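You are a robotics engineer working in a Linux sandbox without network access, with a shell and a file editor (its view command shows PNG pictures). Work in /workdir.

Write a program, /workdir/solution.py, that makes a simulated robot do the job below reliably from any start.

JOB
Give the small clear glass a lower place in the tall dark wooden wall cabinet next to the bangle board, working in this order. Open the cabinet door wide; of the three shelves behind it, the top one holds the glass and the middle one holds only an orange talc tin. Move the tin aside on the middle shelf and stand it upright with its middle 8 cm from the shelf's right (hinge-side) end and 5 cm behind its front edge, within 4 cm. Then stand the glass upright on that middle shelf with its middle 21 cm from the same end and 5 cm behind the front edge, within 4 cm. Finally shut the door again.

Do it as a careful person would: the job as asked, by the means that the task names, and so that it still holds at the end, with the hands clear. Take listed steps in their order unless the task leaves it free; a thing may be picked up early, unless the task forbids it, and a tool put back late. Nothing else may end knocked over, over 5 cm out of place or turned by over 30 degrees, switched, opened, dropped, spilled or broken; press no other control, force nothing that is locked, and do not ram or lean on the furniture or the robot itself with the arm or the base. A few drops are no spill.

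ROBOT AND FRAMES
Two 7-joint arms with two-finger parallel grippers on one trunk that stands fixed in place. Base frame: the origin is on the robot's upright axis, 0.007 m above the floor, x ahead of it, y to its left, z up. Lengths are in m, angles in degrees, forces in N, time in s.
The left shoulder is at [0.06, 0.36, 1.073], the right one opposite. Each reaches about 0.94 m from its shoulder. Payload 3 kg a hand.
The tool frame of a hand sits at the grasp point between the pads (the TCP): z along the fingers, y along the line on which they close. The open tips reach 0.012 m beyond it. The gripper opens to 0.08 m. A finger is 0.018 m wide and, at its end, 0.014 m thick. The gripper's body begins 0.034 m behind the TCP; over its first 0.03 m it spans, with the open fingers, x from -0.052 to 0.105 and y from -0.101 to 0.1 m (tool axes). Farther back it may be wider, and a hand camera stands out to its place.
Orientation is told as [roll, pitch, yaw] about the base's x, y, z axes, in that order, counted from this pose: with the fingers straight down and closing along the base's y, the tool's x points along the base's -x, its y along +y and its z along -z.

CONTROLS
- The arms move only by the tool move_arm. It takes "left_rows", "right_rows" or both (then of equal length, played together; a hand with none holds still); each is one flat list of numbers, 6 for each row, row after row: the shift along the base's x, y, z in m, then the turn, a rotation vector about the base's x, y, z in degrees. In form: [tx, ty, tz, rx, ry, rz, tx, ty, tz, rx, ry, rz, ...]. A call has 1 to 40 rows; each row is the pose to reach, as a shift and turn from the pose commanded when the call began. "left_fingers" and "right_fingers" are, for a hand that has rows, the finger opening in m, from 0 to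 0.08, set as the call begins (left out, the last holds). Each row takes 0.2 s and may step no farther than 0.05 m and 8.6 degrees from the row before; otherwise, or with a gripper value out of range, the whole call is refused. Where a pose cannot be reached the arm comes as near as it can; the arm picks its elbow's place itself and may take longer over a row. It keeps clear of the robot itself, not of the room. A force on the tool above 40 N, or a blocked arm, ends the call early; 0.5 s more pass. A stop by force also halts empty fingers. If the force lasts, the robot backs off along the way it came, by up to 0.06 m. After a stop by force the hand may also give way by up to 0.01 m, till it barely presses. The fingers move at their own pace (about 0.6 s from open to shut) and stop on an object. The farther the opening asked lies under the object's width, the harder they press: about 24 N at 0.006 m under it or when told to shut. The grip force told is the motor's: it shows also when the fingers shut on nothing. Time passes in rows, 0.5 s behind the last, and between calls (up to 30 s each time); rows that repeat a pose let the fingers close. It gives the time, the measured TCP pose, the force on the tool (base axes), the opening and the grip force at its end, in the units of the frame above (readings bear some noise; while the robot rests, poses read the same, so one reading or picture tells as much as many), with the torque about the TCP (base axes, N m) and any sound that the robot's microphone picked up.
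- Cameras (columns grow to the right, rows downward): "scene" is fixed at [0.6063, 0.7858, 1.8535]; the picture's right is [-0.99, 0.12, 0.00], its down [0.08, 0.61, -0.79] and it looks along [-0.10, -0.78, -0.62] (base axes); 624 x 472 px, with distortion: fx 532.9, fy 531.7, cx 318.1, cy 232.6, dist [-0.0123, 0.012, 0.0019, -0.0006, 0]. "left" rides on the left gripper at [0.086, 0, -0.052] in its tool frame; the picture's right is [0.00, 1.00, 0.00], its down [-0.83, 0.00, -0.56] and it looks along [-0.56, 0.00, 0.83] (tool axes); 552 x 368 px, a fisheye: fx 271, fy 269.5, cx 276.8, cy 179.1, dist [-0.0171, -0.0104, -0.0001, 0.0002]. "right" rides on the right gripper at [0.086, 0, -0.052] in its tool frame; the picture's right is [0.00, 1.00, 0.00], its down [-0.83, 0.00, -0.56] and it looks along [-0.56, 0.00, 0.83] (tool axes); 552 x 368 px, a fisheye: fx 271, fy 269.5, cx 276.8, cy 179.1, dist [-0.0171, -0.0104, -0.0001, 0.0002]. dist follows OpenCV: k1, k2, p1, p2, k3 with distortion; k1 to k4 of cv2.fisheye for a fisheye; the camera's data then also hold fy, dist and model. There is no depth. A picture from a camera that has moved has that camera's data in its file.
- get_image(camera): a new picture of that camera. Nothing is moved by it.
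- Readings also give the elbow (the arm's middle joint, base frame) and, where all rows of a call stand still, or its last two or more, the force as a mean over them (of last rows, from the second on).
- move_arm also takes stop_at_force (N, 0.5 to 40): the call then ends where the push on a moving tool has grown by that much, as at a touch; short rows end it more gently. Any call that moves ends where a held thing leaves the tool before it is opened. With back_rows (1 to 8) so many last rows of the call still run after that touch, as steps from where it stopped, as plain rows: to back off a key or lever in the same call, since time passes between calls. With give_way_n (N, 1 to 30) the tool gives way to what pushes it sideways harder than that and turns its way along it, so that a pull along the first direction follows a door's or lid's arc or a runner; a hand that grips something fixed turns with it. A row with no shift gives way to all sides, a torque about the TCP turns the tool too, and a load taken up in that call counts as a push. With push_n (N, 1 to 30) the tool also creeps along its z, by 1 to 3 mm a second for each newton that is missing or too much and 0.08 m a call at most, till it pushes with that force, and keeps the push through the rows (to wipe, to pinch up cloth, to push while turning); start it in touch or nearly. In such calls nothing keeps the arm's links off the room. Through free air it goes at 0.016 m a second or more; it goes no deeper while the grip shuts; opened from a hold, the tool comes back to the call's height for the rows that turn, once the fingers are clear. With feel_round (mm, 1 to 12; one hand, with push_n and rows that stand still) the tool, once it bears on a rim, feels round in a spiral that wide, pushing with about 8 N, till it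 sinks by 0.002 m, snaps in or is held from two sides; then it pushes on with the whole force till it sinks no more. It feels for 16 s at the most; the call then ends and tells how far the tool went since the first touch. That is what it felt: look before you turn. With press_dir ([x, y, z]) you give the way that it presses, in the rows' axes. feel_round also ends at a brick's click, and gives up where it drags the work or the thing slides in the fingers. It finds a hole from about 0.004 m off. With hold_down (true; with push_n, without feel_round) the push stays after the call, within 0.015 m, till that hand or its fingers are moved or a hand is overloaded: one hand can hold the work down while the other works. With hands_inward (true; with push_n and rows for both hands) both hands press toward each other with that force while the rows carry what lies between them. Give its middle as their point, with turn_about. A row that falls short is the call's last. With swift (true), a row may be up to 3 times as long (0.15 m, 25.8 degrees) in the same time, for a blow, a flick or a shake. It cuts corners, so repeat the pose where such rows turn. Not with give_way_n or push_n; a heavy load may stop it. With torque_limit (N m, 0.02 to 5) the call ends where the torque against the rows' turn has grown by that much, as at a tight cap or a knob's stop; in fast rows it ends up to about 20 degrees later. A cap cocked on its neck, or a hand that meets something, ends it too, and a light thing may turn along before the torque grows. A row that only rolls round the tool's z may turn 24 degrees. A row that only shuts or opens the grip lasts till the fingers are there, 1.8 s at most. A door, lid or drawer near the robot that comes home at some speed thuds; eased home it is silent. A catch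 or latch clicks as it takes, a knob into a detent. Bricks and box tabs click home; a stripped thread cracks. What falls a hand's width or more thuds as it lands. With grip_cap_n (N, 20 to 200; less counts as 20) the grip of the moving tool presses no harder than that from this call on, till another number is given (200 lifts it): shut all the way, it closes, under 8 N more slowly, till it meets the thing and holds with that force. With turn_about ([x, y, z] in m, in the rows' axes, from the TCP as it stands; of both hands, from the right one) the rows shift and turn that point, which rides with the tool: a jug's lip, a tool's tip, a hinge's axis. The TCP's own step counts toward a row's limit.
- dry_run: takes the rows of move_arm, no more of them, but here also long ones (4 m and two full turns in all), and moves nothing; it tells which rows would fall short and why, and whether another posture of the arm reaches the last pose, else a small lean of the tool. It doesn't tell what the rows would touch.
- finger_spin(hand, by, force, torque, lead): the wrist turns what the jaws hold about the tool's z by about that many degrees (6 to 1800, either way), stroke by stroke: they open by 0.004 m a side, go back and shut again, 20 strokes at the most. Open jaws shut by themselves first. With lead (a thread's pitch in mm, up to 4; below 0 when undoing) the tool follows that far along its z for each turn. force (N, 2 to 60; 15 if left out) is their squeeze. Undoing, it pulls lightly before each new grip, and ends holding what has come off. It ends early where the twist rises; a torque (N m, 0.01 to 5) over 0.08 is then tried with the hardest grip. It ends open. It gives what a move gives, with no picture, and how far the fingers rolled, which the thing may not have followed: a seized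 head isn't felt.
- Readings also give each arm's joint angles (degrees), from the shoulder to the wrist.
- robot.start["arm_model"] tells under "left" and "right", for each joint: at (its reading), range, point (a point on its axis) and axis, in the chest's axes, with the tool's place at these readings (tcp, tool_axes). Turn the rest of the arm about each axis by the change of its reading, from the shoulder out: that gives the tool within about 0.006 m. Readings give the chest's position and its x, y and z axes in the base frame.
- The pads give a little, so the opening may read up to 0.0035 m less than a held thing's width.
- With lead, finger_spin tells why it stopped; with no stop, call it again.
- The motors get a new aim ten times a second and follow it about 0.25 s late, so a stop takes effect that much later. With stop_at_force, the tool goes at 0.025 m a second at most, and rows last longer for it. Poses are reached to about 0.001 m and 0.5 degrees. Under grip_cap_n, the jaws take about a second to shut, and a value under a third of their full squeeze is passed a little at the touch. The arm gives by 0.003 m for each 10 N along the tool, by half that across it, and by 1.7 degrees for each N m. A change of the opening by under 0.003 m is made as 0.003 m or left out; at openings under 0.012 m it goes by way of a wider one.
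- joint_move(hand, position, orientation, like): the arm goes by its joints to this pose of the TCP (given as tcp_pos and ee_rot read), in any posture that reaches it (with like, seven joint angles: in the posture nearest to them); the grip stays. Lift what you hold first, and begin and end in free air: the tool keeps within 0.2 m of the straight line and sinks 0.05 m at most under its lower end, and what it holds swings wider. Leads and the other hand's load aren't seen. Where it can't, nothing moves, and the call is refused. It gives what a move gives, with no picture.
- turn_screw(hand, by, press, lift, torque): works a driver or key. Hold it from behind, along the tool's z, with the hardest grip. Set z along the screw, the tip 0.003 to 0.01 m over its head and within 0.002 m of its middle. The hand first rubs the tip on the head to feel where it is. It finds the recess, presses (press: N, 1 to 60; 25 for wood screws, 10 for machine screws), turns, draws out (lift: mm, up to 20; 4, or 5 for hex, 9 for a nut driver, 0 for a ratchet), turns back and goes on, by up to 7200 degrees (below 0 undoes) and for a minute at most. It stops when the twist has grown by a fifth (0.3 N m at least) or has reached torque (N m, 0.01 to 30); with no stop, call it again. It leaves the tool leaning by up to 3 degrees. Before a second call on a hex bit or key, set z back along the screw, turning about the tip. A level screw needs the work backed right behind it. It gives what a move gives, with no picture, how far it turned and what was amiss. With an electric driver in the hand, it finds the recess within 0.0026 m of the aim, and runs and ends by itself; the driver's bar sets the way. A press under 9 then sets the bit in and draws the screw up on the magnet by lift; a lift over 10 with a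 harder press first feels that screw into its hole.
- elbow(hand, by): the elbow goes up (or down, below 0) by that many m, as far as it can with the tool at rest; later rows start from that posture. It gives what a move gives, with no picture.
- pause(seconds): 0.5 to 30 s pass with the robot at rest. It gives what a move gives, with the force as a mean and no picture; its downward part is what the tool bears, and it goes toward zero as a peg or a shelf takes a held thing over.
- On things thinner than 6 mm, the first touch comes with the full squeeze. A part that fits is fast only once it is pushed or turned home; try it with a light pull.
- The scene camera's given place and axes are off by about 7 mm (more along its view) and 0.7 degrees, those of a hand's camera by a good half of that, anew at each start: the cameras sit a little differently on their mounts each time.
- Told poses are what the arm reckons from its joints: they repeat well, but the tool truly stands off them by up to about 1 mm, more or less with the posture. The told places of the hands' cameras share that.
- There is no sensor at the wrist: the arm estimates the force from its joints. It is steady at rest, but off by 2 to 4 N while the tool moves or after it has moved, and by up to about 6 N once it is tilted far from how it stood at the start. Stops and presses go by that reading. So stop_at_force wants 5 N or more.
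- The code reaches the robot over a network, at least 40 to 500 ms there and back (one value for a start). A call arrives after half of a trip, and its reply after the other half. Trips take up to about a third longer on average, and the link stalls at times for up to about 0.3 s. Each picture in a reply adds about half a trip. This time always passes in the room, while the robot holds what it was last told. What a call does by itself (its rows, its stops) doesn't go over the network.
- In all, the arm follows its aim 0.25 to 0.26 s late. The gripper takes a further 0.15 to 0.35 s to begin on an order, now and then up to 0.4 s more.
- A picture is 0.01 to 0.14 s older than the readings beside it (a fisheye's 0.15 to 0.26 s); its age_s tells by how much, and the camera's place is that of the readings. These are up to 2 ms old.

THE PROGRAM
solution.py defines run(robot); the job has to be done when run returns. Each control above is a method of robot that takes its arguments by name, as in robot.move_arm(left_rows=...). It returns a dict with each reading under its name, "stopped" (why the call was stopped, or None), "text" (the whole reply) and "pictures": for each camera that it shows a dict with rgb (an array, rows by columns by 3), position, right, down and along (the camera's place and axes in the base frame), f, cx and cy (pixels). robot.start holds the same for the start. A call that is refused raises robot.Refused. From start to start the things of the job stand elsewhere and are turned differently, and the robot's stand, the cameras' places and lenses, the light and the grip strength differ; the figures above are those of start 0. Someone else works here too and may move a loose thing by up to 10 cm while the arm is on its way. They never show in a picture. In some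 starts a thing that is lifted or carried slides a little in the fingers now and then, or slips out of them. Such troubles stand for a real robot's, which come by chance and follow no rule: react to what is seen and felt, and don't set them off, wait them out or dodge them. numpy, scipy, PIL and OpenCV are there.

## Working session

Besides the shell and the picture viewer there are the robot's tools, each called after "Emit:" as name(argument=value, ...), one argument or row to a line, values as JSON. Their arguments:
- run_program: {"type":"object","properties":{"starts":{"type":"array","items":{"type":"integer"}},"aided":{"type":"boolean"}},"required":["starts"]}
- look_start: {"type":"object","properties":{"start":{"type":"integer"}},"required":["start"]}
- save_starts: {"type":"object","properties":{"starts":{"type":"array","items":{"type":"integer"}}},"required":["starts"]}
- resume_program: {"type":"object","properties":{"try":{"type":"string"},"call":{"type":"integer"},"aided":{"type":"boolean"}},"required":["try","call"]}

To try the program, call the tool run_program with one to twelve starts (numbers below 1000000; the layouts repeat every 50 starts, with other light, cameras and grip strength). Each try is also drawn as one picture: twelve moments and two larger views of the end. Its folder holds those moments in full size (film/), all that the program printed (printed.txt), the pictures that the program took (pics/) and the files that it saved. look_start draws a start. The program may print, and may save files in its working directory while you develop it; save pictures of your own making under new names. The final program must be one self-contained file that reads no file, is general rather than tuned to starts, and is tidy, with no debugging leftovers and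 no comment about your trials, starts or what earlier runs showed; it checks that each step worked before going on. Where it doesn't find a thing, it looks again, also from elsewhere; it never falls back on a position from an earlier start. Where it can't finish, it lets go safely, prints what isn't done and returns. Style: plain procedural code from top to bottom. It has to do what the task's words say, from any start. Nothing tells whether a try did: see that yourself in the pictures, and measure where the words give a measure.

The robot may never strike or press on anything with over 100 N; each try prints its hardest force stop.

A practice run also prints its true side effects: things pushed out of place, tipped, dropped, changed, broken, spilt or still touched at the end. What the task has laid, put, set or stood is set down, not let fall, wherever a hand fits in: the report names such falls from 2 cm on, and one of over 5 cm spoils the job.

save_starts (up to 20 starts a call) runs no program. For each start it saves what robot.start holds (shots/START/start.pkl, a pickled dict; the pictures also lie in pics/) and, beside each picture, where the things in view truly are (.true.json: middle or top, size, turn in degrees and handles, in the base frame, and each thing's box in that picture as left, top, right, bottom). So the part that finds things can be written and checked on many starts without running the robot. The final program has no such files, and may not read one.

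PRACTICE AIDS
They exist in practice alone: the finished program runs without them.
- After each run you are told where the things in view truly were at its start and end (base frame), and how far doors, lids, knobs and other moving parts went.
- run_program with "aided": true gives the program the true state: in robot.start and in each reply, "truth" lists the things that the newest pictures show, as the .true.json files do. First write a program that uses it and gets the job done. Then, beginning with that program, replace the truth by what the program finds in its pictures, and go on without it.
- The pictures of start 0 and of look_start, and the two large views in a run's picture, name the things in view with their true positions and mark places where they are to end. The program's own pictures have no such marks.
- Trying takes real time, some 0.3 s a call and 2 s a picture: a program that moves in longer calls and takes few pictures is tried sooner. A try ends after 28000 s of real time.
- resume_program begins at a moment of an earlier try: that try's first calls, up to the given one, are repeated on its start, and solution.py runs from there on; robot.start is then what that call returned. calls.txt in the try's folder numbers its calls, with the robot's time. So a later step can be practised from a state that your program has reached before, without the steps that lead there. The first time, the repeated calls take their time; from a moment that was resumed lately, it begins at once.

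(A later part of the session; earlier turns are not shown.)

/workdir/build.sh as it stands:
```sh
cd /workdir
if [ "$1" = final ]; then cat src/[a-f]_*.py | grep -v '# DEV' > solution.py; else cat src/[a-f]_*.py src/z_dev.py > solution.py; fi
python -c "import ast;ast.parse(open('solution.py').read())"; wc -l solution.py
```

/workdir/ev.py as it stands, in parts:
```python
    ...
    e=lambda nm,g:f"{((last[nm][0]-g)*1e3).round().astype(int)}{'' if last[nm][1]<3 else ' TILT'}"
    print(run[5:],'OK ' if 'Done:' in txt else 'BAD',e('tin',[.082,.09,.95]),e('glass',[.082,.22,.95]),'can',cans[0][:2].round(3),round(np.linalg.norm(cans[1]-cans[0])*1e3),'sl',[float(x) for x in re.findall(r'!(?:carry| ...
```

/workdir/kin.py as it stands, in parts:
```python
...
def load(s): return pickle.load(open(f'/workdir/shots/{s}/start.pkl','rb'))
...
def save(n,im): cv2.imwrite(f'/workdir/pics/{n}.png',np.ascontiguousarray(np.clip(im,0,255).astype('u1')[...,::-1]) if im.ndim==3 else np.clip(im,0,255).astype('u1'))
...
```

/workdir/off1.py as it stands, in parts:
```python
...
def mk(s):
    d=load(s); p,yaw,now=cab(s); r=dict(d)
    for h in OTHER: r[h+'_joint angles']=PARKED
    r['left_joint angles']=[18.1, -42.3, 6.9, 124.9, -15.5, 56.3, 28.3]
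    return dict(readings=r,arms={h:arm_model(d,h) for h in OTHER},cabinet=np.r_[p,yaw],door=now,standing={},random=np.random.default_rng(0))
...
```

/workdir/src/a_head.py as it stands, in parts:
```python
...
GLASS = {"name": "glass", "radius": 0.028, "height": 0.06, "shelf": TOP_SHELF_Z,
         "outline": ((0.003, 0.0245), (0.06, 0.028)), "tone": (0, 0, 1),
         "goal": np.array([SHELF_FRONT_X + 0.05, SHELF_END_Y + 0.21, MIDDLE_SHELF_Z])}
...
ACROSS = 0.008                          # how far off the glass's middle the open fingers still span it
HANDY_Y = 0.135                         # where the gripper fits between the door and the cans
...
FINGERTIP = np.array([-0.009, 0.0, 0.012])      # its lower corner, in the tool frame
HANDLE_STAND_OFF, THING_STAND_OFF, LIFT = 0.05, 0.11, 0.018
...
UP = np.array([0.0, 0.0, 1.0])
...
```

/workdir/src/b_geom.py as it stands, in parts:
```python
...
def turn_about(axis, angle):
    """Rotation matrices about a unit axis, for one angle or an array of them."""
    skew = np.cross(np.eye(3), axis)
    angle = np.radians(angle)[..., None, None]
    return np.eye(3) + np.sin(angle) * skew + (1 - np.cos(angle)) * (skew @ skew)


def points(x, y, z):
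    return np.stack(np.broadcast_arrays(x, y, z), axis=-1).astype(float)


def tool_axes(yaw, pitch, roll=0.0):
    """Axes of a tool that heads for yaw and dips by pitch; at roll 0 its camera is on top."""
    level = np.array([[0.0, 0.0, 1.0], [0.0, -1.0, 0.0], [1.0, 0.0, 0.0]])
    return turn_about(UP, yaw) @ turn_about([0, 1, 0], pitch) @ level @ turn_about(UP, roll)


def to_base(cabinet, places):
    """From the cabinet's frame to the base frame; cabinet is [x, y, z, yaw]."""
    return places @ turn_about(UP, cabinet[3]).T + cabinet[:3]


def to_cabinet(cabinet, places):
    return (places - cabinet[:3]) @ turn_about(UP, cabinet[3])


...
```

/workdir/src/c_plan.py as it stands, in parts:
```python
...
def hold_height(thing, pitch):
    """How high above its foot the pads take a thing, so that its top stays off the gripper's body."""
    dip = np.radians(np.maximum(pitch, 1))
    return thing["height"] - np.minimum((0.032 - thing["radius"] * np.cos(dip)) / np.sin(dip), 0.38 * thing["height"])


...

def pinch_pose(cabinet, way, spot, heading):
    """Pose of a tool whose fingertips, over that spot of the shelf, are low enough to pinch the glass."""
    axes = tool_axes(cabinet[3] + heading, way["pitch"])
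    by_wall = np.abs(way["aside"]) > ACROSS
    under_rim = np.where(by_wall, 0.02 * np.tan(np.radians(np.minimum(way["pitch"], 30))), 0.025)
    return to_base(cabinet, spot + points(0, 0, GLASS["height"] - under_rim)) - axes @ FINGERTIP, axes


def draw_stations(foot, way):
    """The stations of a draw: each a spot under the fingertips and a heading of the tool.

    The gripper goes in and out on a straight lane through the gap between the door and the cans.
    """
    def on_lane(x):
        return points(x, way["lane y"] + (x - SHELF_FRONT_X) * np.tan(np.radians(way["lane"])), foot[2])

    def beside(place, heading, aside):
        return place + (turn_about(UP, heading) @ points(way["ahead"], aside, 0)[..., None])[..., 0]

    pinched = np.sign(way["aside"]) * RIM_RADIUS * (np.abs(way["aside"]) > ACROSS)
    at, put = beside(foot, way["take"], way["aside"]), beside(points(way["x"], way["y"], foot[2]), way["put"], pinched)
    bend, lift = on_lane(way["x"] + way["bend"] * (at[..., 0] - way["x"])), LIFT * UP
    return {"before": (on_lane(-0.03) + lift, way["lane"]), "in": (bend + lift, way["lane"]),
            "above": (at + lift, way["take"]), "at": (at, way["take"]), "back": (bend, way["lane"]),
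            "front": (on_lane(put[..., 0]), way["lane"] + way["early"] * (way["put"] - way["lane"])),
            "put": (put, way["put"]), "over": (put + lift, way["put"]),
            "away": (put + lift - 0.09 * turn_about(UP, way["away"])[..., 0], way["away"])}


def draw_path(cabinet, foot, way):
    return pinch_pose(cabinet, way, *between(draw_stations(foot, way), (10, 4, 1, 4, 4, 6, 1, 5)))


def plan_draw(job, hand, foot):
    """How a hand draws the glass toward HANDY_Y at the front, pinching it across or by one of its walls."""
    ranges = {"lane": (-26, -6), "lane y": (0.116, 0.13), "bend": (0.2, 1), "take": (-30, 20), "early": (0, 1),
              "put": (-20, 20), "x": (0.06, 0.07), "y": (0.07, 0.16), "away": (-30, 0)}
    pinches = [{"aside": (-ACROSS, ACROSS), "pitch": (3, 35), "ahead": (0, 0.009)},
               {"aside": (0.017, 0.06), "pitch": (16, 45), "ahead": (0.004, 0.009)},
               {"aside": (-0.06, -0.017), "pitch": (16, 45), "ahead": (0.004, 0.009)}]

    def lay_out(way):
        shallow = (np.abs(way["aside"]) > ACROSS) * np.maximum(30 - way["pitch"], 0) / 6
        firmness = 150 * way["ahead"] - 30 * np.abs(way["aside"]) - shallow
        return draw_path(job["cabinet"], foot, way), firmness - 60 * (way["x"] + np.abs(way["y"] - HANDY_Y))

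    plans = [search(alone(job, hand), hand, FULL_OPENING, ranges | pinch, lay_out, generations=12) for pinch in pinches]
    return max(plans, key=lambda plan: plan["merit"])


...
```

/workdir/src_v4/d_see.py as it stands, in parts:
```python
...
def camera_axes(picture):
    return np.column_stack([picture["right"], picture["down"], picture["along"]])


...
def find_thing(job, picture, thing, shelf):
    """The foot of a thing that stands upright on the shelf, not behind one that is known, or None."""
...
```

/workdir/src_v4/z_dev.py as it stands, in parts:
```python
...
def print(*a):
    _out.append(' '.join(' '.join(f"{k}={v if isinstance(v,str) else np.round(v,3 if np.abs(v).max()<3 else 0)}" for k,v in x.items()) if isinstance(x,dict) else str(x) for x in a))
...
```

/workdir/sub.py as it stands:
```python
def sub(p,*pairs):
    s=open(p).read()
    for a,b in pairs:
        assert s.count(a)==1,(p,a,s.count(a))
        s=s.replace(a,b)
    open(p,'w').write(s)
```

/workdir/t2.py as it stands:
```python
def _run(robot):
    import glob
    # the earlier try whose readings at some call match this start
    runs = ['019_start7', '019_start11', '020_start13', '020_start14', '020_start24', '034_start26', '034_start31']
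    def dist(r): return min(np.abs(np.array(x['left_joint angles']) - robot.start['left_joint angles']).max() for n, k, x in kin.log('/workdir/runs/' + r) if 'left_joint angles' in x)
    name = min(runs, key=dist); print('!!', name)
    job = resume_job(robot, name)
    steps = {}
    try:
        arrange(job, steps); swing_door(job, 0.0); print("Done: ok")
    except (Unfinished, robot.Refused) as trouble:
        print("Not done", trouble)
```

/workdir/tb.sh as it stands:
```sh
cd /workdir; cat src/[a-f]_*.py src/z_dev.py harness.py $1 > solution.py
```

```bash
cd /workdir && export OMP_NUM_THREADS=1 OPENBLAS_NUM_THREADS=1; python - <<'E'
from sub import sub
sub('src/c_plan.py',
('''def pinch_pose(cabinet, way, spot, heading):
    """Pose of a tool whose fingertips, over that spot of the shelf, are low enough to pinch the glass."""
    axes = tool_axes(cabinet[3] + heading, way["pitch"])
    by_wall = np.abs(way["aside"]) > ACROSS
    under_rim = np.where(by_wall, 0.02 * np.tan(np.radians(np.minimum(way["pitch"], 30))), 0.025)
    return to_base(cabinet, spot + points(0, 0, GLASS["height"] - under_rim)) - axes @ FINGERTIP, axes
''','''def pinch_depth(way):
    """How far under the glass's rim the fingertips go; less when one of them reaches in over it."""
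    return np.where(np.abs(way["aside"]) > ACROSS, 0.02 * np.tan(np.radians(np.minimum(way["pitch"], 30))), 0.025)


def pinch_pose(cabinet, way, spot, heading):
    """Pose of a tool whose fingertips, over that spot of the shelf, are low enough to pinch the glass."""
    axes = tool_axes(cabinet[3] + heading, way["pitch"])
    return to_base(cabinet, spot + points(0, 0, GLASS["height"] - pinch_depth(way))) - axes @ FINGERTIP, axes
'''),
('''    bend, lift = on_lane(way["x"] + way["bend"] * (at[..., 0] - way["x"])), LIFT * UP
''','''    bend, lift = on_lane(way["x"] + way["bend"] * (at[..., 0] - way["x"])), points(0, 0, pinch_depth(way) + 0.006)
'''))
E
cat > map9.py <<'E'
import sys
from off1 import *
C=[(1,'left',.114,.086),(1,'left',.125,.091),(3,'right',.134,.127),(5,'right',.107,.089),(6,'left',.14,.098),(7,'left',.16,.122),(11,'left',.151,.109),(12,'right',.11,.085),(12,'right',.116,.098),(13,'right',.167,.125),(15,'left',.153,.136),(8,'left',.127,.1)]
for s,hand,x,y in C[int(sys.argv[1])::2]:
    job=mk(s); c=job['cabinet']; cx=np.random.default_rng(s).uniform(.056,.073)
    job['standing']={'c1':(np.array([cx,.246,1.32]),.022,.17),'c2':(np.array([cx,.32,1.32]),.022,.17)}
    job['door']=95 if hand=='left' else 108; b=plan_draw(job,hand,np.array([x,y,1.32]))
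    print(s,x,y,'%s %4.2f a%3d p%2d t%3d y%2d'%(hand[0],b['slack'],b['aside']*1e3,b['pitch'],b['take'],b['y']*100+.5),flush=True)
E
(python map9.py 0 > m9a.txt 2>&1 &) ; timeout 560 python map9.py 1 > m9b.txt 2>&1; sleep 20; cat m9a.txt m9b.txt | sort -n
```

```text
1 0.114 0.086 l 0.47 a  4 p12 t-19 y14
1 0.125 0.091 l 0.41 a -4 p12 t-20 y14
3 0.134 0.127 r 0.44 a -1 p18 t  6 y14
5 0.107 0.089 r 0.55 a 58 p17 t 11 y13
6 0.14 0.098 l 0.39 a -4 p16 t-14 y13
7 0.16 0.122 l 0.34 a -1 p11 t  1 y14
8 0.127 0.1 l 0.31 a  7 p11 t -8 y14
11 0.151 0.109 l 0.24 a -4 p10 t -6 y14
12 0.11 0.085 r 0.03 a  8 p 9 t-17 y14
12 0.116 0.098 r 0.03 a  3 p 9 t-12 y13
13 0.167 0.125 r 0.71 a -3 p18 t  5 y13
15 0.153 0.136 l 0.37 a -8 p13 t  6 y13
```

```bash
cd /workdir && export OMP_NUM_THREADS=1 OPENBLAS_NUM_THREADS=1; python - <<'E'
from sub import sub
sub('src/c_plan.py',
('''    bend, lift = on_lane(way["x"] + way["bend"] * (at[..., 0] - way["x"])), points(0, 0, pinch_depth(way) + 0.006)
''','''    bend = on_lane(way["x"] + way["bend"] * (at[..., 0] - way["x"]))
    lift = points(0, 0, pinch_depth(way) + way["over rim"])
'''),
('''"pitch": (3, 35), "ahead": (0, 0.009)},''','''"pitch": (3, 35), "ahead": (0, 0.009), "over rim": (-0.007, 0.006)},'''),
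('''(0.017, 0.06), "pitch": (16, 45), "ahead": (0.004, 0.009)},''','''(0.017, 0.06), "pitch": (16, 45), "ahead": (0.004, 0.009), "over rim": (0.006, 0.007)},'''),
('''(-0.06, -0.017), "pitch": (16, 45), "ahead": (0.004, 0.009)}]''','''(-0.06, -0.017), "pitch": (16, 45), "ahead": (0.004, 0.009), "over rim": (0.006, 0.007)}]'''),
('''        return draw_path(job["cabinet"], foot, way), firmness - 60 * (way["x"] + np.abs(way["y"] - HANDY_Y))
''','''        shortfall = way["x"] + np.abs(way["y"] - HANDY_Y)
        return draw_path(job["cabinet"], foot, way), firmness + 100 * way["over rim"] - 60 * shortfall
'''))
E
sed -i "s/b\['y'\]\*100+.5),flush/b['y']*100+.5),round(b['over rim']*1e3),flush/" map9.py
(python map9.py 0 > m9a.txt 2>&1 &) ; timeout 560 python map9.py 1 > m9b.txt 2>&1; sleep 20; cat m9a.txt m9b.txt | sort -n
sed -i "s/'034_start31'\]/'034_start31', '048_start65']/" t2.py; sh tb.sh t2.py; sed -n 172,188p runs/048_start65/calls.txt | cut -c1-50 | tr '\n' ';'
```

```text
1 0.114 0.086 l 0.43 a  1 p12 t-21 y14 4
1 0.125 0.091 l 0.40 a  2 p15 t-16 y13 6
3 0.134 0.127 r 0.42 a -1 p14 t  9 y14 5
5 0.107 0.089 r 0.49 a  3 p12 t-18 y14 0
6 0.14 0.098 l 0.35 a  0 p12 t-12 y14 5
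7 0.16 0.122 l 0.34 a  6 p12 t  6 y13 6
8 0.127 0.1 l 0.36 a -1 p16 t-13 y13 5
11 0.151 0.109 l 0.28 a -7 p14 t-10 y14 6
12 0.11 0.085 r 0.22 a  5 p10 t-19 y13 -3
12 0.116 0.098 r 0.49 a 60 p16 t 19 y13 7
13 0.167 0.125 r 0.73 a  0 p14 t  6 y14 -5
15 0.153 0.136 l 0.28 a -6 p14 t  6 y14 6
172 233.9 s move_arm;173 234.9 s pause;174 235.0 s get_image;175 236.6 s move_arm;176 237.7 s pause;177 237.8 s get_image;178 239.3 s joint_move;179 240.7 s joint_move;180 241.8 s pause;181 241.8 s get_image;182 243.8 s joint_move;183 245.2 s joint_move;184 246.2 s pause;185 246.3 s get_image;186 277.8 s move_arm;187 279.2 s joint_move;188 280.5 s joint_move;
```

Emit:
resume_program(
  try="048_start65",
  call=185,
  aided=true,
)

```text
start 65: the program ran to its end; ended at 500 s after 156 calls; force stops 0; side effects: none; picture: runs/049_start65/film.png
truly, at the start (base frame, m): dark cabinet door middle [0.608, 0.056, 1.118], turned to 12.6 degrees (shut 0.0, open 110.0); talc tin middle [0.719, 0.055, 1.018], turned -91.0 degrees; blending glass middle [0.707, -0.024, 1.356], turned -91.0 degrees; earring card middle [0.64, 0.397, 1.518], turned -91.0 degrees; body spray can middle [0.71, 0.157, 1.41], turned -93.0 degrees; body spray can middle [0.709, 0.083, 1.41], turned -88.0 degrees; soap box middle [0.711, 0.116, 1.723], turned -89.0 degrees
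truly, at the end (base frame, m): dark cabinet door middle [0.657, 0.057, 1.118], turned to 0.0 degrees (shut 0.0, open 110.0); earring card middle [0.64, 0.397, 1.518], turned -91.0 degrees; soap box middle [0.711, 0.116, 1.723], turned -89.0 degrees; soap box middle [0.715, 0.213, 1.723], turned -88.0 degrees; necklace card middle [0.64, 0.397, 1.248], turned -91.0 degrees; talc tin middle [0.72, 0.037, 1.78], turned -91.0 degrees; talc tin middle [0.719, -0.028, 1.78], turned -90.0 degrees; talc tin middle [0.713, -0.091, 1.78], turned -90.0 degrees
truly, parts that move: dark cabinet door turns from 0 (shut) to 110 (open) degrees: 12.6 at the start, -0 to 95.3 on the way, 0 at the end; turntable switch slides from 0 (shut) to 2 (open) mm: -0 at the start, -0 to -0 on the way, -0 at the end; turntable plate turns from 0 (shut) to 360 (open) degrees: -0 at the start, -0 to -0 on the way, -0 at the end
!! 048_start65
Done: ok
```

Emit:
resume_program(
  try="020_start14",
  call=176,
  aided=true,
)

```text
start 14: the program ran to its end; ended at 507 s after 141 calls; force stops 0; side effects: none; picture: runs/050_start14/film.png
truly, at the start (base frame, m): dark cabinet door middle [0.747, 0.07, 1.12], turned to 0.0 degrees (shut 0.0, open 110.0); necklace card middle [0.717, 0.409, 1.25], turned -89.0 degrees; earring card middle [0.717, 0.409, 1.52], turned -89.0 degrees; hair clip card middle [0.713, 0.589, 1.25], turned -89.0 degrees; necklace card middle [0.713, 0.589, 1.52], turned -89.0 degrees; necklace card middle [0.717, 0.409, 0.95], turned -89.0 degrees; bangle middle [0.915, -0.576, 1.283], turned -89.0 degrees; bangle middle [0.946, -0.436, 1.453], turned -89.0 degrees; earring card middle [0.951, -0.295, 1.135], turned -89.0 degrees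; turntable switch middle [0.639, -0.373, 0.884], slid to -0.0 (shut 0.0, open 0.002); bangle middle [0.915, -0.576, 1.453], turned -89.0 degrees; turntable plate middle [0.747, -0.37, 0.898], turned to -0.0 degrees (shut 0.0, open 360.0)
truly, at the end (base frame, m): dark cabinet door middle [0.747, 0.07, 1.12], turned to -0.0 degrees (shut 0.0, open 110.0); earring card middle [0.717, 0.409, 1.52], turned -89.0 degrees; soap box middle [0.799, 0.229, 1.725], turned -85.0 degrees; soap box middle [0.8, 0.131, 1.74], turned 3.0 degrees; necklace card middle [0.717, 0.409, 1.25], turned -89.0 degrees; soap box middle [0.845, 0.132, 1.74], turned 131.0 degrees; talc tin middle [0.811, 0.053, 1.783], turned -89.0 degrees; talc tin middle [0.813, -0.012, 1.783], turned -88.0 degrees; talc tin middle [0.869, 0.054, 1.783], turned -93.0 degrees; talc tin middle [0.809, -0.075, 1.783], turned -88.0 degrees
truly, parts that move: dark cabinet door turns from 0 (shut) to 110 (open) degrees: 0 at the start, 0 to 95.2 on the way, -0 at the end; turntable switch slides from 0 (shut) to 2 (open) mm: -0 at the start, -0 to -0 on the way, -0 at the end; turntable plate turns from 0 (shut) to 360 (open) degrees: -0 at the start, -0 to -0 on the way, -0 at the end
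!! 020_start14
Done: ok
```

Emit:
resume_program(
  try="019_start11",
  call=170,
  aided=true,
)

```text
start 11: the program ran to its end; ended at 503 s after 145 calls; force stops 0; side effects: none; picture: runs/051_start11/film.png
truly, at the start (base frame, m): dark cabinet door middle [0.713, 0.175, 1.118], turned to 0.0 degrees (shut 0.0, open 110.0); bangle middle [0.926, -0.459, 1.281], turned -85.0 degrees; bangle middle [0.899, -0.18, 1.451], turned -85.0 degrees; bangle middle [0.961, -0.455, 1.281], turned -85.0 degrees; bangle middle [0.947, -0.316, 1.451], turned -85.0 degrees; bangle middle [0.934, -0.177, 1.281], turned -85.0 degrees; bangle middle [0.934, -0.177, 1.451], turned -85.0 degrees; turntable switch middle [0.636, -0.275, 0.882], slid to -0.0 (shut 0.0, open 0.002); earring card middle [0.969, -0.455, 1.133], turned -85.0 degrees; glass cleaner trigger middle [0.906, -0.491, 1.036], turned to -0.0 degrees (shut 0.0, open 20.0); earring card middle [0.942, -0.176, 1.133], turned -85.0 degrees
truly, at the end (base frame, m): dark cabinet door middle [0.713, 0.175, 1.118], turned to -0.0 degrees (shut 0.0, open 110.0); earring card middle [0.658, 0.51, 1.518], turned -85.0 degrees; soap box middle [0.761, 0.239, 1.711], turned -82.0 degrees; soap box middle [0.753, 0.336, 1.723], turned -81.0 degrees; soap box middle [0.806, 0.243, 1.723], turned -86.0 degrees; necklace card middle [0.658, 0.51, 1.248], turned -85.0 degrees; talc tin middle [0.778, 0.162, 1.781], turned -85.0 degrees; talc tin middle [0.785, 0.097, 1.781], turned -84.0 degrees; talc tin middle [0.836, 0.167, 1.781], turned -89.0 degrees; talc tin middle [0.785, 0.034, 1.781], turned -84.0 degrees
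truly, parts that move: dark cabinet door turns from 0 (shut) to 110 (open) degrees: 0 at the start, 0 to 94.4 on the way, -0 at the end; turntable switch slides from 0 (shut) to 2 (open) mm: -0 at the start, -0 to -0 on the way, -0 at the end; glass cleaner trigger turns from 0 (shut) to 20 (open) degrees: -0 at the start, -0 to -0 on the way, -0 at the end; turntable plate turns from 0 (shut) to 360 (open) degrees: -0 at the start, -0 to -0 on the way, -0 at the end
!! 019_start11
Done: ok
```

```bash
cd /workdir && for r in 049_start65 050_start14 051_start11; do echo == $r; grep "!draw" runs/$r/dev.txt | sed -e 's/lane=.*aside/aside/' | cut -c1-190; grep -o "('glass', [^)]*)" runs/$r/dev.txt | uniq | head -8 | tr '\n' ' ' | sed "s/('glass', //g"; echo; done; sh build.sh final; awk 'length>120{print FNR": "length}' solution.py; cp solution.py final_a.py; md5sum solution.py
```

```text
== 049_start65
!draw [0.154 0.135 1.32 ] aside=-0.005 pitch=13.0 ahead=0.009 over rim=-0.001 hand=left posture=[ -46.  -25.   69.  111.  -14.    3. -141.] slack=0.357 merit=6.0
[0.794, -0.03, 1.356], 0) [0.797, -0.028, 1.356], 0) [0.798, -0.034, 1.356], 0) [0.797, -0.073, 1.356], 0) [0.709, -0.05, 1.356], 0) [0.71, -0.03, 1.356], 0) [0.71, -0.03, 1.373], 0) [0.573, -0.015, 1.374], 0) 
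== 050_start14
!draw [0.093 0.087 1.32 ] aside=0.018 pitch=18.0 ahead=0.004 over rim=0.006 hand=left posture=[-103.  -11.  128.   89.  -37.   19. -131.] slack=0.509 merit=6.0
[0.828, -0.061, 1.358], 0) [0.825, -0.066, 1.358], 0) [0.809, -0.059, 1.358], 0) [0.789, -0.055, 1.358], 0) [0.794, -0.026, 1.358], 0) [0.794, -0.025, 1.376], 0) [0.69, -0.023, 1.376], 0) [0.688, 0.053, 1.024], 0) 
== 051_start11
!draw [0.101 0.066 1.32 ] aside=0.018 pitch=29.0 ahead=0.006 over rim=0.006 hand=left posture=[  -0.   -5.   24.  100.  -27.   28. -146.] slack=0.363 merit=6.0
[0.813, 0.03, 1.356], 0) [0.812, 0.023, 1.356], 2) [0.794, 0.046, 1.356], 2) [0.758, 0.051, 1.356], 2) [0.768, 0.1, 1.356], 2) [0.767, 0.1, 1.356], 0) [0.767, 0.1, 1.374], 0) [0.629, 0.082, 1.374], 0) 
1094 solution.py
df391037e1ab9b3e1523eb39d10a8166  solution.py
```

Emit:
run_program(
  starts=[106,109,110,117,118,119,120,122,123,127],
)

```text
start 106: the program ran to its end; ended at 400 s after 237 calls; force stops 0; side effects: none; picture: runs/052_start106/film.png
truly, at the start (base frame, m): dark cabinet door middle [0.723, 0.134, 1.117], turned to 0.0 degrees (shut 0.0, open 110.0); bangle middle [0.916, -0.506, 1.28], turned -86.0 degrees; bangle middle [0.933, -0.224, 1.28], turned -86.0 degrees; bangle middle [0.951, -0.504, 1.28], turned -86.0 degrees; earring card middle [0.941, -0.224, 1.132], turned -86.0 degrees; turntable switch middle [0.632, -0.313, 0.881], slid to -0.0 (shut 0.0, open 0.002); turntable plate middle [0.74, -0.306, 0.895], turned to -0.0 degrees (shut 0.0, open 360.0); earring card middle [0.959, -0.503, 1.132], turned -86.0 degrees
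truly, at the end (base frame, m): dark cabinet door middle [0.723, 0.134, 1.117], turned to -0.0 degrees (shut 0.0, open 110.0); earring card middle [0.679, 0.471, 1.517], turned -86.0 degrees; necklace card middle [0.679, 0.471, 1.247], turned -86.0 degrees
truly, parts that move: dark cabinet door turns from 0 (shut) to 110 (open) degrees: 0 at the start, 0 to 95 on the way, -0 at the end; turntable switch slides from 0 (shut) to 2 (open) mm: -0 at the start, -0 to -0 on the way, -0 at the end; turntable plate turns from 0 (shut) to 360 (open) degrees: -0 at the start, -0 to -0 on the way, -0 at the end
Done: the tin and the glass stand on the middle shelf, and the door is shut.

start 109: the program ran to its end; ended at 330 s after 226 calls; force stops 0; side effects: none; picture: runs/052_start109/film.png
truly, at the start (base frame, m): dark cabinet door middle [0.69, 0.094, 1.108], turned to 18.6 degrees (shut 0.0, open 110.0); talc tin middle [0.811, 0.107, 1.008], turned 88.0 degrees; blending glass middle [0.823, 0.026, 1.345], turned -88.0 degrees; bangle middle [0.964, -0.258, 1.271], turned -88.0 degrees; bangle middle [0.941, -0.539, 1.271], turned -88.0 degrees; bangle middle [0.941, -0.539, 1.441], turned -88.0 degrees; bangle middle [0.976, -0.538, 1.271], turned -88.0 degrees; turntable switch middle [0.661, -0.341, 0.871], slid to -0.0 (shut 0.0, open 0.002)
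truly, at the end (base frame, m): dark cabinet door middle [0.76, 0.104, 1.108], turned to -0.0 degrees (shut 0.0, open 110.0); earring card middle [0.723, 0.442, 1.508], turned -88.0 degrees; soap box middle [0.809, 0.263, 1.713], turned -84.0 degrees; soap box middle [0.811, 0.166, 1.728], turned -176.0 degrees; necklace card middle [0.723, 0.442, 1.238], turned -88.0 degrees; talc tin middle [0.825, 0.088, 1.77], turned -88.0 degrees; talc tin middle [0.828, 0.023, 1.77], turned -86.0 degrees; talc tin middle [0.883, 0.091, 1.77], turned -92.0 degrees; talc tin middle [0.826, -0.04, 1.77], turned -87.0 degrees
truly, parts that move: dark cabinet door turns from 0 (shut) to 110 (open) degrees: 18.6 at the start, -0 to 96 on the way, -0 at the end; turntable switch slides from 0 (shut) to 2 (open) mm: -0 at the start, -0 to -0 on the way, -0 at the end; turntable plate turns from 0 (shut) to 360 (open) degrees: -0 at the start, -0 to -0 on the way, -0 at the end
Done: the tin and the glass stand on the middle shelf, and the door is shut.

start 110: the program ran to its end; ended at 360 s after 231 calls; force stops 0; side effects: none; picture: runs/052_start110/film.png
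truly, at the start (base frame, m): dark cabinet door middle [0.657, 0.171, 1.118], turned to 17.0 degrees (shut 0.0, open 110.0); talc tin middle [0.77, 0.187, 1.018], turned 90.0 degrees; dark cabinet middle shelf top [0.835, 0.187, 0.956], turned -87.0 degrees; blending glass middle [0.775, 0.103, 1.356], turned -87.0 degrees; bangle middle [0.912, -0.46, 1.281], turned -87.0 degrees; bangle middle [0.912, -0.46, 1.451], turned -87.0 degrees; bangle middle [0.947, -0.457, 1.281], turned -87.0 degrees; bangle middle [0.93, -0.178, 1.281], turned -87.0 degrees; bangle middle [0.947, -0.457, 1.451], turned -87.0 degrees; earring card middle [0.955, -0.457, 1.133], turned -87.0 degrees; glass cleaner trigger middle [0.891, -0.491, 1.036], turned to -0.0 degrees (shut 0.0, open 20.0); turntable switch middle [0.629, -0.266, 0.882], slid to -0.0 (shut 0.0, open 0.002); earring card middle [0.938, -0.177, 1.133], turned -87.0 degrees
truly, at the end (base frame, m): dark cabinet door middle [0.721, 0.181, 1.118], turned to -0.0 degrees (shut 0.0, open 110.0); earring card middle [0.678, 0.518, 1.518], turned -87.0 degrees; soap box middle [0.767, 0.341, 1.711], turned -83.0 degrees; soap box middle [0.771, 0.244, 1.723], turned -84.0 degrees; soap box middle [0.817, 0.246, 1.723], turned -88.0 degrees; necklace card middle [0.678, 0.518, 1.248], turned -87.0 degrees; talc tin middle [0.785, 0.166, 1.781], turned -87.0 degrees; talc tin middle [0.79, 0.101, 1.781], turned -86.0 degrees; talc tin middle [0.843, 0.169, 1.781], turned -91.0 degrees; talc tin middle [0.788, 0.037, 1.781], turned -86.0 degrees
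truly, parts that move: dark cabinet door turns from 0 (shut) to 110 (open) degrees: 17 at the start, -0 to 95.1 on the way, -0 at the end; glass cleaner trigger turns from 0 (shut) to 20 (open) degrees: -0 at the start, -0 to -0 on the way, -0 at the end; turntable switch slides from 0 (shut) to 2 (open) mm: -0 at the start, -0 to -0 on the way, -0 at the end; turntable plate turns from 0 (shut) to 360 (open) degrees: -0 at the start, -0 to -0 on the way, -0 at the end
Done: the tin and the glass stand on the middle shelf, and the door is shut.

start 117: the program ran to its end; ended at 342 s after 235 calls; force stops 0; side effects: none; picture: runs/052_start117/film.png
truly, at the start (base frame, m): dark cabinet door middle [0.662, 0.107, 1.11], turned to 0.0 degrees (shut 0.0, open 110.0); bangle middle [0.852, -0.246, 1.443], turned -84.0 degrees; bangle middle [0.887, -0.242, 1.273], turned -84.0 degrees; bangle middle [0.881, -0.524, 1.273], turned -84.0 degrees; bangle middle [0.901, -0.381, 1.443], turned -84.0 degrees; bangle middle [0.887, -0.242, 1.443], turned -84.0 degrees; bangle middle [0.881, -0.524, 1.443], turned -84.0 degrees; bangle middle [0.916, -0.521, 1.273], turned -84.0 degrees; earring card middle [0.895, -0.241, 1.125], turned -84.0 degrees; bangle middle [0.916, -0.521, 1.443], turned -84.0 degrees; earring card middle [0.604, 0.442, 1.51], turned -84.0 degrees; earring card middle [0.924, -0.52, 1.125], turned -84.0 degrees; turntable switch middle [0.59, -0.344, 0.874], slid to -0.0 (shut 0.0, open 0.002); turntable plate middle [0.697, -0.332, 0.888], turned to -0.0 degrees (shut 0.0, open 360.0); glass cleaner trigger middle [0.862, -0.557, 1.028], turned to -0.0 degrees (shut 0.0, open 20.0)
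truly, at the end (base frame, m): dark cabinet door middle [0.662, 0.107, 1.11], turned to 0.0 degrees (shut 0.0, open 110.0); earring card middle [0.604, 0.442, 1.51], turned -84.0 degrees; necklace card middle [0.604, 0.442, 1.24], turned -84.0 degrees
truly, parts that move: dark cabinet door turns from 0 (shut) to 110 (open) degrees: 0 at the start, 0 to 95 on the way, 0 at the end; turntable switch slides from 0 (shut) to 2 (open) mm: -0 at the start, -0 to -0 on the way, -0 at the end; turntable plate turns from 0 (shut) to 360 (open) degrees: -0 at the start, -0 to -0 on the way, -0 at the end; glass cleaner trigger turns from 0 (shut) to 20 (open) degrees: -0 at the start, -0 to -0 on the way, -0 at the end; bangle cupboard first drawer slides from 0 (shut) to 250 (open) mm: 0 at the start, 0 to 0 on the way, 0 at the end
Done: the tin and the glass stand on the middle shelf, and the door is shut.

start 118: the program ran to its end; ended at 357 s after 236 calls; force stops 0; side effects: none; picture: runs/052_start118/film.png
truly, at the start (base frame, m): dark cabinet door middle [0.731, 0.076, 1.11], turned to 0.0 degrees (shut 0.0, open 110.0)
truly, at the end (base frame, m): dark cabinet door middle [0.731, 0.076, 1.11], turned to -0.0 degrees (shut 0.0, open 110.0); earring card middle [0.704, 0.415, 1.51], turned -89.0 degrees; soap box middle [0.784, 0.136, 1.715], turned -87.0 degrees; soap box middle [0.784, 0.234, 1.715], turned -86.0 degrees; necklace card middle [0.704, 0.415, 1.24], turned -89.0 degrees; talc tin middle [0.794, 0.058, 1.773], turned -89.0 degrees; talc tin middle [0.796, -0.007, 1.773], turned -88.0 degrees; talc tin middle [0.853, 0.059, 1.773], turned -93.0 degrees; talc tin middle [0.792, -0.07, 1.773], turned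 -89.0 degrees
truly, parts that move: dark cabinet door turns from 0 (shut) to 110 (open) degrees: 0 at the start, 0 to 95.1 on the way, -0 at the end; turntable switch slides from 0 (shut) to 2 (open) mm: -0 at the start, -0 to -0 on the way, -0 at the end; turntable plate turns from 0 (shut) to 360 (open) degrees: -0 at the start, -0 to -0 on the way, -0 at the end
Done: the tin and the glass stand on the middle shelf, and the door is shut.

start 119: the program ran to its end; ended at 399 s after 235 calls; force stops 0; side effects: none; picture: runs/052_start119/film.png
truly, at the start (base frame, m): dark cabinet door middle [0.689, 0.007, 1.102], turned to 0.0 degrees (shut 0.0, open 110.0); earring card middle [0.687, 0.347, 1.503], turned -93.0 degrees
truly, at the end (base frame, m): dark cabinet door middle [0.689, 0.007, 1.102], turned to -0.0 degrees (shut 0.0, open 110.0); earring card middle [0.687, 0.347, 1.503], turned -93.0 degrees; soap box middle [0.746, 0.063, 1.708], turned -91.0 degrees; soap box middle [0.754, 0.16, 1.708], turned -90.0 degrees; necklace card middle [0.687, 0.347, 1.233], turned -93.0 degrees; talc tin middle [0.748, -0.081, 1.765], turned -92.0 degrees; talc tin middle [0.739, -0.144, 1.765], turned -93.0 degrees
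truly, parts that move: dark cabinet door turns from 0 (shut) to 110 (open) degrees: 0 at the start, 0 to 95.5 on the way, -0 at the end; turntable switch slides from 0 (shut) to 2 (open) mm: -0 at the start, -0 to -0 on the way, -0 at the end; turntable plate turns from 0 (shut) to 360 (open) degrees: -0 at the start, -0 to -0 on the way, -0 at the end
Done: the tin and the glass stand on the middle shelf, and the door is shut.

start 120: the program ran to its end; ended at 350 s after 230 calls; force stops 0; side effects: none; picture: runs/052_start120/film.png
truly, at the start (base frame, m): dark cabinet door middle [0.726, 0.094, 1.119], turned to 0.0 degrees (shut 0.0, open 110.0); bangle middle [0.874, -0.278, 1.452], turned -91.0 degrees; bangle middle [0.909, -0.278, 1.282], turned -91.0 degrees; bangle middle [0.871, -0.558, 1.282], turned -91.0 degrees; bangle middle [0.907, -0.418, 1.452], turned -91.0 degrees; bangle middle [0.909, -0.278, 1.452], turned -91.0 degrees; bangle middle [0.871, -0.558, 1.452], turned -91.0 degrees; bangle middle [0.906, -0.558, 1.282], turned -91.0 degrees; earring card middle [0.917, -0.279, 1.134], turned -91.0 degrees; turntable switch middle [0.602, -0.345, 0.883], slid to -0.0 (shut 0.0, open 0.002); turntable plate middle [0.71, -0.346, 0.897], turned to -0.0 degrees (shut 0.0, open 360.0); earring card middle [0.914, -0.559, 1.134], turned -91.0 degrees; glass cleaner trigger middle [0.848, -0.588, 1.037], turned to -0.0 degrees (shut 0.0, open 20.0)
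truly, at the end (base frame, m): dark cabinet door middle [0.726, 0.094, 1.119], turned to -0.0 degrees (shut 0.0, open 110.0); earring card middle [0.708, 0.434, 1.519], turned -91.0 degrees; soap box middle [0.783, 0.251, 1.724], turned -88.0 degrees; soap box middle [0.781, 0.153, 1.739], turned 1.0 degrees; soap box middle [0.826, 0.153, 1.724], turned -93.0 degrees; necklace card middle [0.708, 0.434, 1.249], turned -91.0 degrees; talc tin middle [0.789, 0.075, 1.782], turned -91.0 degrees; talc tin middle [0.789, 0.01, 1.782], turned -90.0 degrees; talc tin middle [0.848, 0.074, 1.782], turned -95.0 degrees; talc tin middle [0.783, -0.054, 1.782], turned -90.0 degrees
truly, parts that move: dark cabinet door turns from 0 (shut) to 110 (open) degrees: 0 at the start, 0 to 95.2 on the way, -0 at the end; turntable switch slides from 0 (shut) to 2 (open) mm: -0 at the start, -0 to -0 on the way, -0 at the end; turntable plate turns from 0 (shut) to 360 (open) degrees: -0 at the start, -0 to -0 on the way, -0 at the end; glass cleaner trigger turns from 0 (shut) to 20 (open) degrees: -0 at the start, -0 to -0 on the way, -0 at the end
Done: the tin and the glass stand on the middle shelf, and the door is shut.

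start 122: the program ran to its end; ended at 401 s after 228 calls; force stops 0; side effects: none; picture: runs/052_start122/film.png
truly, at the start (base frame, m): dark cabinet door middle [0.636, 0.042, 1.119], turned to 21.6 degrees (shut 0.0, open 110.0); talc tin middle [0.772, 0.062, 1.019], turned -86.0 degrees; dark cabinet middle shelf top [0.831, 0.067, 0.956], turned -86.0 degrees; blending glass middle [0.768, -0.019, 1.356], turned -86.0 degrees; necklace card middle [0.668, 0.395, 1.249], turned -86.0 degrees; earring card middle [0.668, 0.395, 1.519], turned -86.0 degrees; hair clip card middle [0.654, 0.574, 1.249], turned -86.0 degrees; body spray can middle [0.753, 0.162, 1.411], turned -87.0 degrees; necklace card middle [0.654, 0.574, 1.519], turned -86.0 degrees; body spray can middle [0.76, 0.088, 1.411], turned -82.0 degrees; necklace card middle [0.668, 0.395, 0.949], turned -86.0 degrees; necklace card middle [0.624, 0.774, 1.245], turned -86.0 degrees; necklace card middle [0.615, 0.774, 1.389], turned -86.0 degrees
truly, at the end (base frame, m): dark cabinet door middle [0.717, 0.058, 1.119], turned to 0.0 degrees (shut 0.0, open 110.0); earring card middle [0.668, 0.395, 1.519], turned -86.0 degrees; necklace card middle [0.668, 0.395, 1.249], turned -86.0 degrees; talc tin middle [0.787, -0.02, 1.781], turned -85.0 degrees; talc tin middle [0.787, -0.084, 1.781], turned -85.0 degrees
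truly, parts that move: dark cabinet door turns from 0 (shut) to 110 (open) degrees: 21.6 at the start, 0 to 95.4 on the way, 0 at the end; turntable switch slides from 0 (shut) to 2 (open) mm: -0 at the start, -0 to -0 on the way, -0 at the end; turntable plate turns from 0 (shut) to 360 (open) degrees: -0 at the start, -0 to -0 on the way, -0 at the end
Done: the tin and the glass stand on the middle shelf, and the door is shut.

start 123: the program ran to its end; ended at 387 s after 227 calls; force stops 0; side effects: none; picture: runs/052_start123/film.png
truly, at the start (base frame, m): dark cabinet door middle [0.753, 0.028, 1.119], turned to 0.0 degrees (shut 0.0, open 110.0); necklace card middle [0.743, 0.368, 1.249], turned -92.0 degrees; hair clip card middle [0.749, 0.548, 1.249], turned -92.0 degrees; earring card middle [0.743, 0.368, 1.519], turned -92.0 degrees; necklace card middle [0.749, 0.548, 1.519], turned -92.0 degrees; necklace card middle [0.743, 0.368, 0.949], turned -92.0 degrees; necklace card middle [0.733, 0.751, 1.389], turned -92.0 degrees; necklace card middle [0.742, 0.75, 1.246], turned -92.0 degrees
truly, at the end (base frame, m): dark cabinet door middle [0.753, 0.028, 1.119], turned to -0.0 degrees (shut 0.0, open 110.0); earring card middle [0.743, 0.368, 1.519], turned -92.0 degrees; necklace card middle [0.743, 0.368, 1.249], turned -92.0 degrees; talc tin middle [0.816, 0.007, 1.782], turned -92.0 degrees; talc tin middle [0.814, -0.058, 1.782], turned -91.0 degrees; talc tin middle [0.874, 0.005, 1.782], turned -96.0 degrees; talc tin middle [0.807, -0.121, 1.782], turned -91.0 degrees
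truly, parts that move: dark cabinet door turns from 0 (shut) to 110 (open) degrees: 0 at the start, 0 to 95.4 on the way, -0 at the end; turntable switch slides from 0 (shut) to 2 (open) mm: -0 at the start, -0 to -0 on the way, -0 at the end; turntable plate turns from 0 (shut) to 360 (open) degrees: -0 at the start, -0 to -0 on the way, -0 at the end
Done: the tin and the glass stand on the middle shelf, and the door is shut.

start 127: the program ran to its end; ended at 423 s after 237 calls; force stops 0; side effects: none; picture: runs/052_start127/film.png
truly, at the start (base frame, m): dark cabinet door middle [0.685, 0.061, 1.118], turned to 16.5 degrees (shut 0.0, open 110.0); talc tin middle [0.809, 0.056, 1.018], turned -94.0 degrees; blending glass middle [0.793, -0.023, 1.355], turned -94.0 degrees; bangle middle [0.849, -0.6, 1.281], turned -94.0 degrees; earring card middle [0.914, -0.324, 1.133], turned -94.0 degrees; bangle middle [0.884, -0.602, 1.281], turned -94.0 degrees; turntable switch middle [0.595, -0.369, 0.881], slid to -0.0 (shut 0.0, open 0.002); turntable plate middle [0.703, -0.378, 0.895], turned to -0.0 degrees (shut 0.0, open 360.0); earring card middle [0.892, -0.603, 1.133], turned -94.0 degrees
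truly, at the end (base frame, m): dark cabinet door middle [0.748, 0.061, 1.118], turned to -0.0 degrees (shut 0.0, open 110.0); earring card middle [0.752, 0.401, 1.518], turned -94.0 degrees; necklace card middle [0.752, 0.401, 1.248], turned -94.0 degrees; talc tin middle [0.805, -0.028, 1.78], turned -93.0 degrees; talc tin middle [0.795, -0.091, 1.78], turned -94.0 degrees
truly, parts that move: dark cabinet door turns from 0 (shut) to 110 (open) degrees: 16.5 at the start, -0 to 95.5 on the way, -0 at the end; turntable switch slides from 0 (shut) to 2 (open) mm: -0 at the start, -0 to -0 on the way, -0 at the end; turntable plate turns from 0 (shut) to 360 (open) degrees: -0 at the start, -0 to -0 on the way, -0 at the end
Done: the tin and the glass stand on the middle shelf, and the door is shut.
```

```bash
cd /workdir && export OMP_NUM_THREADS=1; cat > ev2.py <<'E'
# overlays the true goal circles on the last picture of the middle shelf and measures against the true cabinet pose
import sys,glob,json,numpy as np,cv2
from PIL import Image
import final_a as S
def proj(P,X):
    x,y,z=((X-P['position'])@S.camera_axes(P)).T; a=np.hypot(x,y); t=np.arctan2(a,z); b=t*np.polyval([*P['dist'][::-1],1],t*t)
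    return np.c_[P['cx']+P['f']*b*x/a,P['cy']+P['fy']*b*y/a]
def check(prefix,T):
    tiles=[]
    for s,(mid,yaw) in T.items():
        run=glob.glob(f'runs/{prefix}_start{s}')[0]; yaw+=90; c=np.r_[np.array(mid)-S.turn_about(S.UP,float(yaw))@[.014,.2195,1.112],yaw]
        for f in sorted(glob.glob(run+'/pics/*_left.json'))[::-1]:
            P=json.load(open(f)); P={k:np.array(v) if isinstance(v,list) else v for k,v in P.items()}
            e=S.to_cabinet(c,P['position'])
            if e[2]<1.33 and e[0]>-.26: break
        P.update(rgb=np.array(Image.open(f[:-4]+'png').convert('RGB')),opening=.08); P.setdefault('f',P.get('fx'))
        job=dict(cabinet=c,mount=np.zeros(6),standing={}); im=cv2.resize(P['rgb'],None,fx=2,fy=2,interpolation=cv2.INTER_CUBIC); out=[]
        for th in (S.TIN,S.GLASS):
            foot=S.find_thing(job,P,th,.95); out.append(None if foot is None else round(1e3*np.linalg.norm(foot-th['goal'])))
            a=np.linspace(0,6.29,40); cv2.polylines(im,[(2*proj(P,S.to_base(c,th['goal']+.04*S.points(np.cos(a),np.sin(a),0)))).astype(np.int32)],True,(0,255,0),1)
        u,v=(2*proj(P,S.to_base(c,np.array([[.08,.16,.99]])))[0]).astype(int); t=cv2.getRectSubPix(im,(480,360),(float(u),float(v))); t=cv2.resize(t,(320,240),interpolation=cv2.INTER_AREA)
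        cv2.putText(t,str(s),(5,20),0,.7,(255,255,0),2); tiles.append(t); print(s,f[-13:],'tin, glass off by mm:',out)
    while len(tiles)%4: tiles.append(0*tiles[0])
    Image.fromarray(np.vstack([np.hstack(tiles[i:i+4]) for i in range(0,len(tiles),4)])).save('m.png')
E
python - <<'E'
from ev2 import check
check('052',{106:([0.723,0.134,1.117],-86),109:([0.76,0.104,1.108],-88),110:([0.721,0.181,1.118],-87),117:([0.662,0.107,1.11],-84),118:([0.731,0.076,1.11],-89),119:([0.689,0.007,1.102],-93),120:([0.726,0.094,1.119],-91),122:([0.717,0.058,1.119],-86),123:([0.753,0.028,1.119],-92),127:([0.748,0.061,1.118],-94)})
E
```

```text
106 222_left.json tin, glass off by mm: [10, 10]
109 207_left.json tin, glass off by mm: [2, 3]
110 205_left.json tin, glass off by mm: [2, 1]
117 219_left.json tin, glass off by mm: [4, 4]
118 225_left.json tin, glass off by mm: [10, 5]
119 225_left.json tin, glass off by mm: [4, 4]
120 219_left.json tin, glass off by mm: [5, 6]
122 216_left.json tin, glass off by mm: [5, 5]
123 209_left.json tin, glass off by mm: [5, 4]
127 221_left.json tin, glass off by mm: [4, 2]
```

View /workdir/m.png

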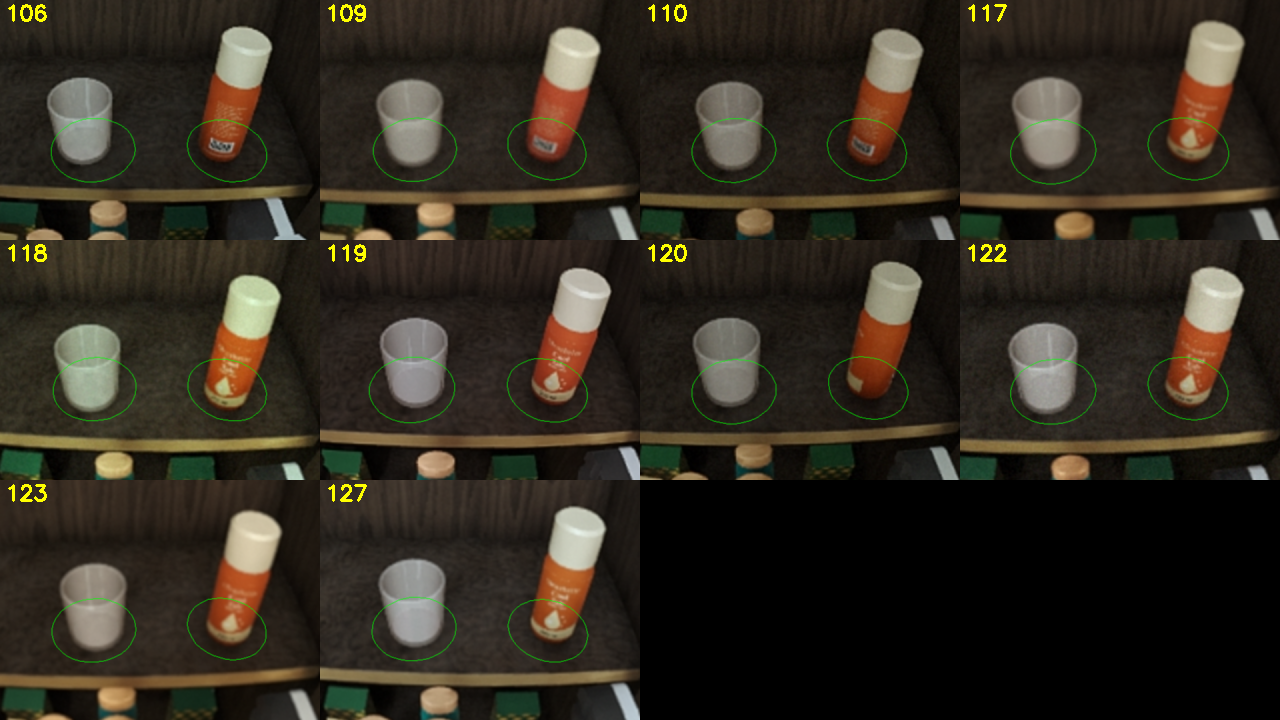

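```bash
cd /workdir && export OMP_NUM_THREADS=1; for p in 017 018 019 020 021 022 027 034; do python ev.py "runs/${p}_*" 2>/dev/null | grep "slide\|fell" | sed 's/can \[.*sl \[[^]]*\]//' | cut -c1-260; done; grep -h "^!carry glass" runs/04[58]_*/dev.txt | grep -o "pitch=[0-9.]*" | tr '\n' ' '; python - <<'E'
import final_a as S
for p in (8,12,20,30,40): print(p,S.hold_height(S.GLASS,p),S.hold_height(S.TIN,p))
E
```

```text
017_start1 OK  [ 2 -2  0] [0 0 0]  120:slide tin [ 1. -0. -8.] tilt0 165:slide glass [-2. -1.  2.] tilt4
020_start13 BAD [-1 12  0] [  32 -140  370]  152:slide tin [  0.   6. -11.] tilt5 203:jump glass [0.063 0.139 1.32 ]->[0.114 0.08  1.32 ] tilt0
020_start17 OK  [ 0 -1  0] [-2  0  0]  208:slide glass [-1. -1.  3.] tilt2
027_start7 OK  [ 0  2 -1] [0 0 0]  147:slide tin [  1.   0. -18.] tilt3
034_start38 OK  [-1 -1  0] [-3 -2  0]  189:slide glass [-1.  0.  3.] tilt3
pitch=23.0 pitch=15.0 pitch=18.0 pitch=19.0 pitch=16.0 pitch=17.0 pitch=15.0 pitch=16.0 pitch=13.0 pitch=13.0 pitch=22.0 pitch=16.0 pitch=15.0 pitch=16.0 pitch=15.0 pitch=19.0 pitch=14.0 pitch=15.0 pitch=15.0 pitch=13.0 pitch=17.0 pitch=16.0 8 0.0372 0.0775
12 0.03781814403358454 0.0775
20 0.04336762693951063 0.09050902371305558
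30 0.044497422611928565 0.09823909236273086
40 0.04358593813310468 0.10083953978124231
```

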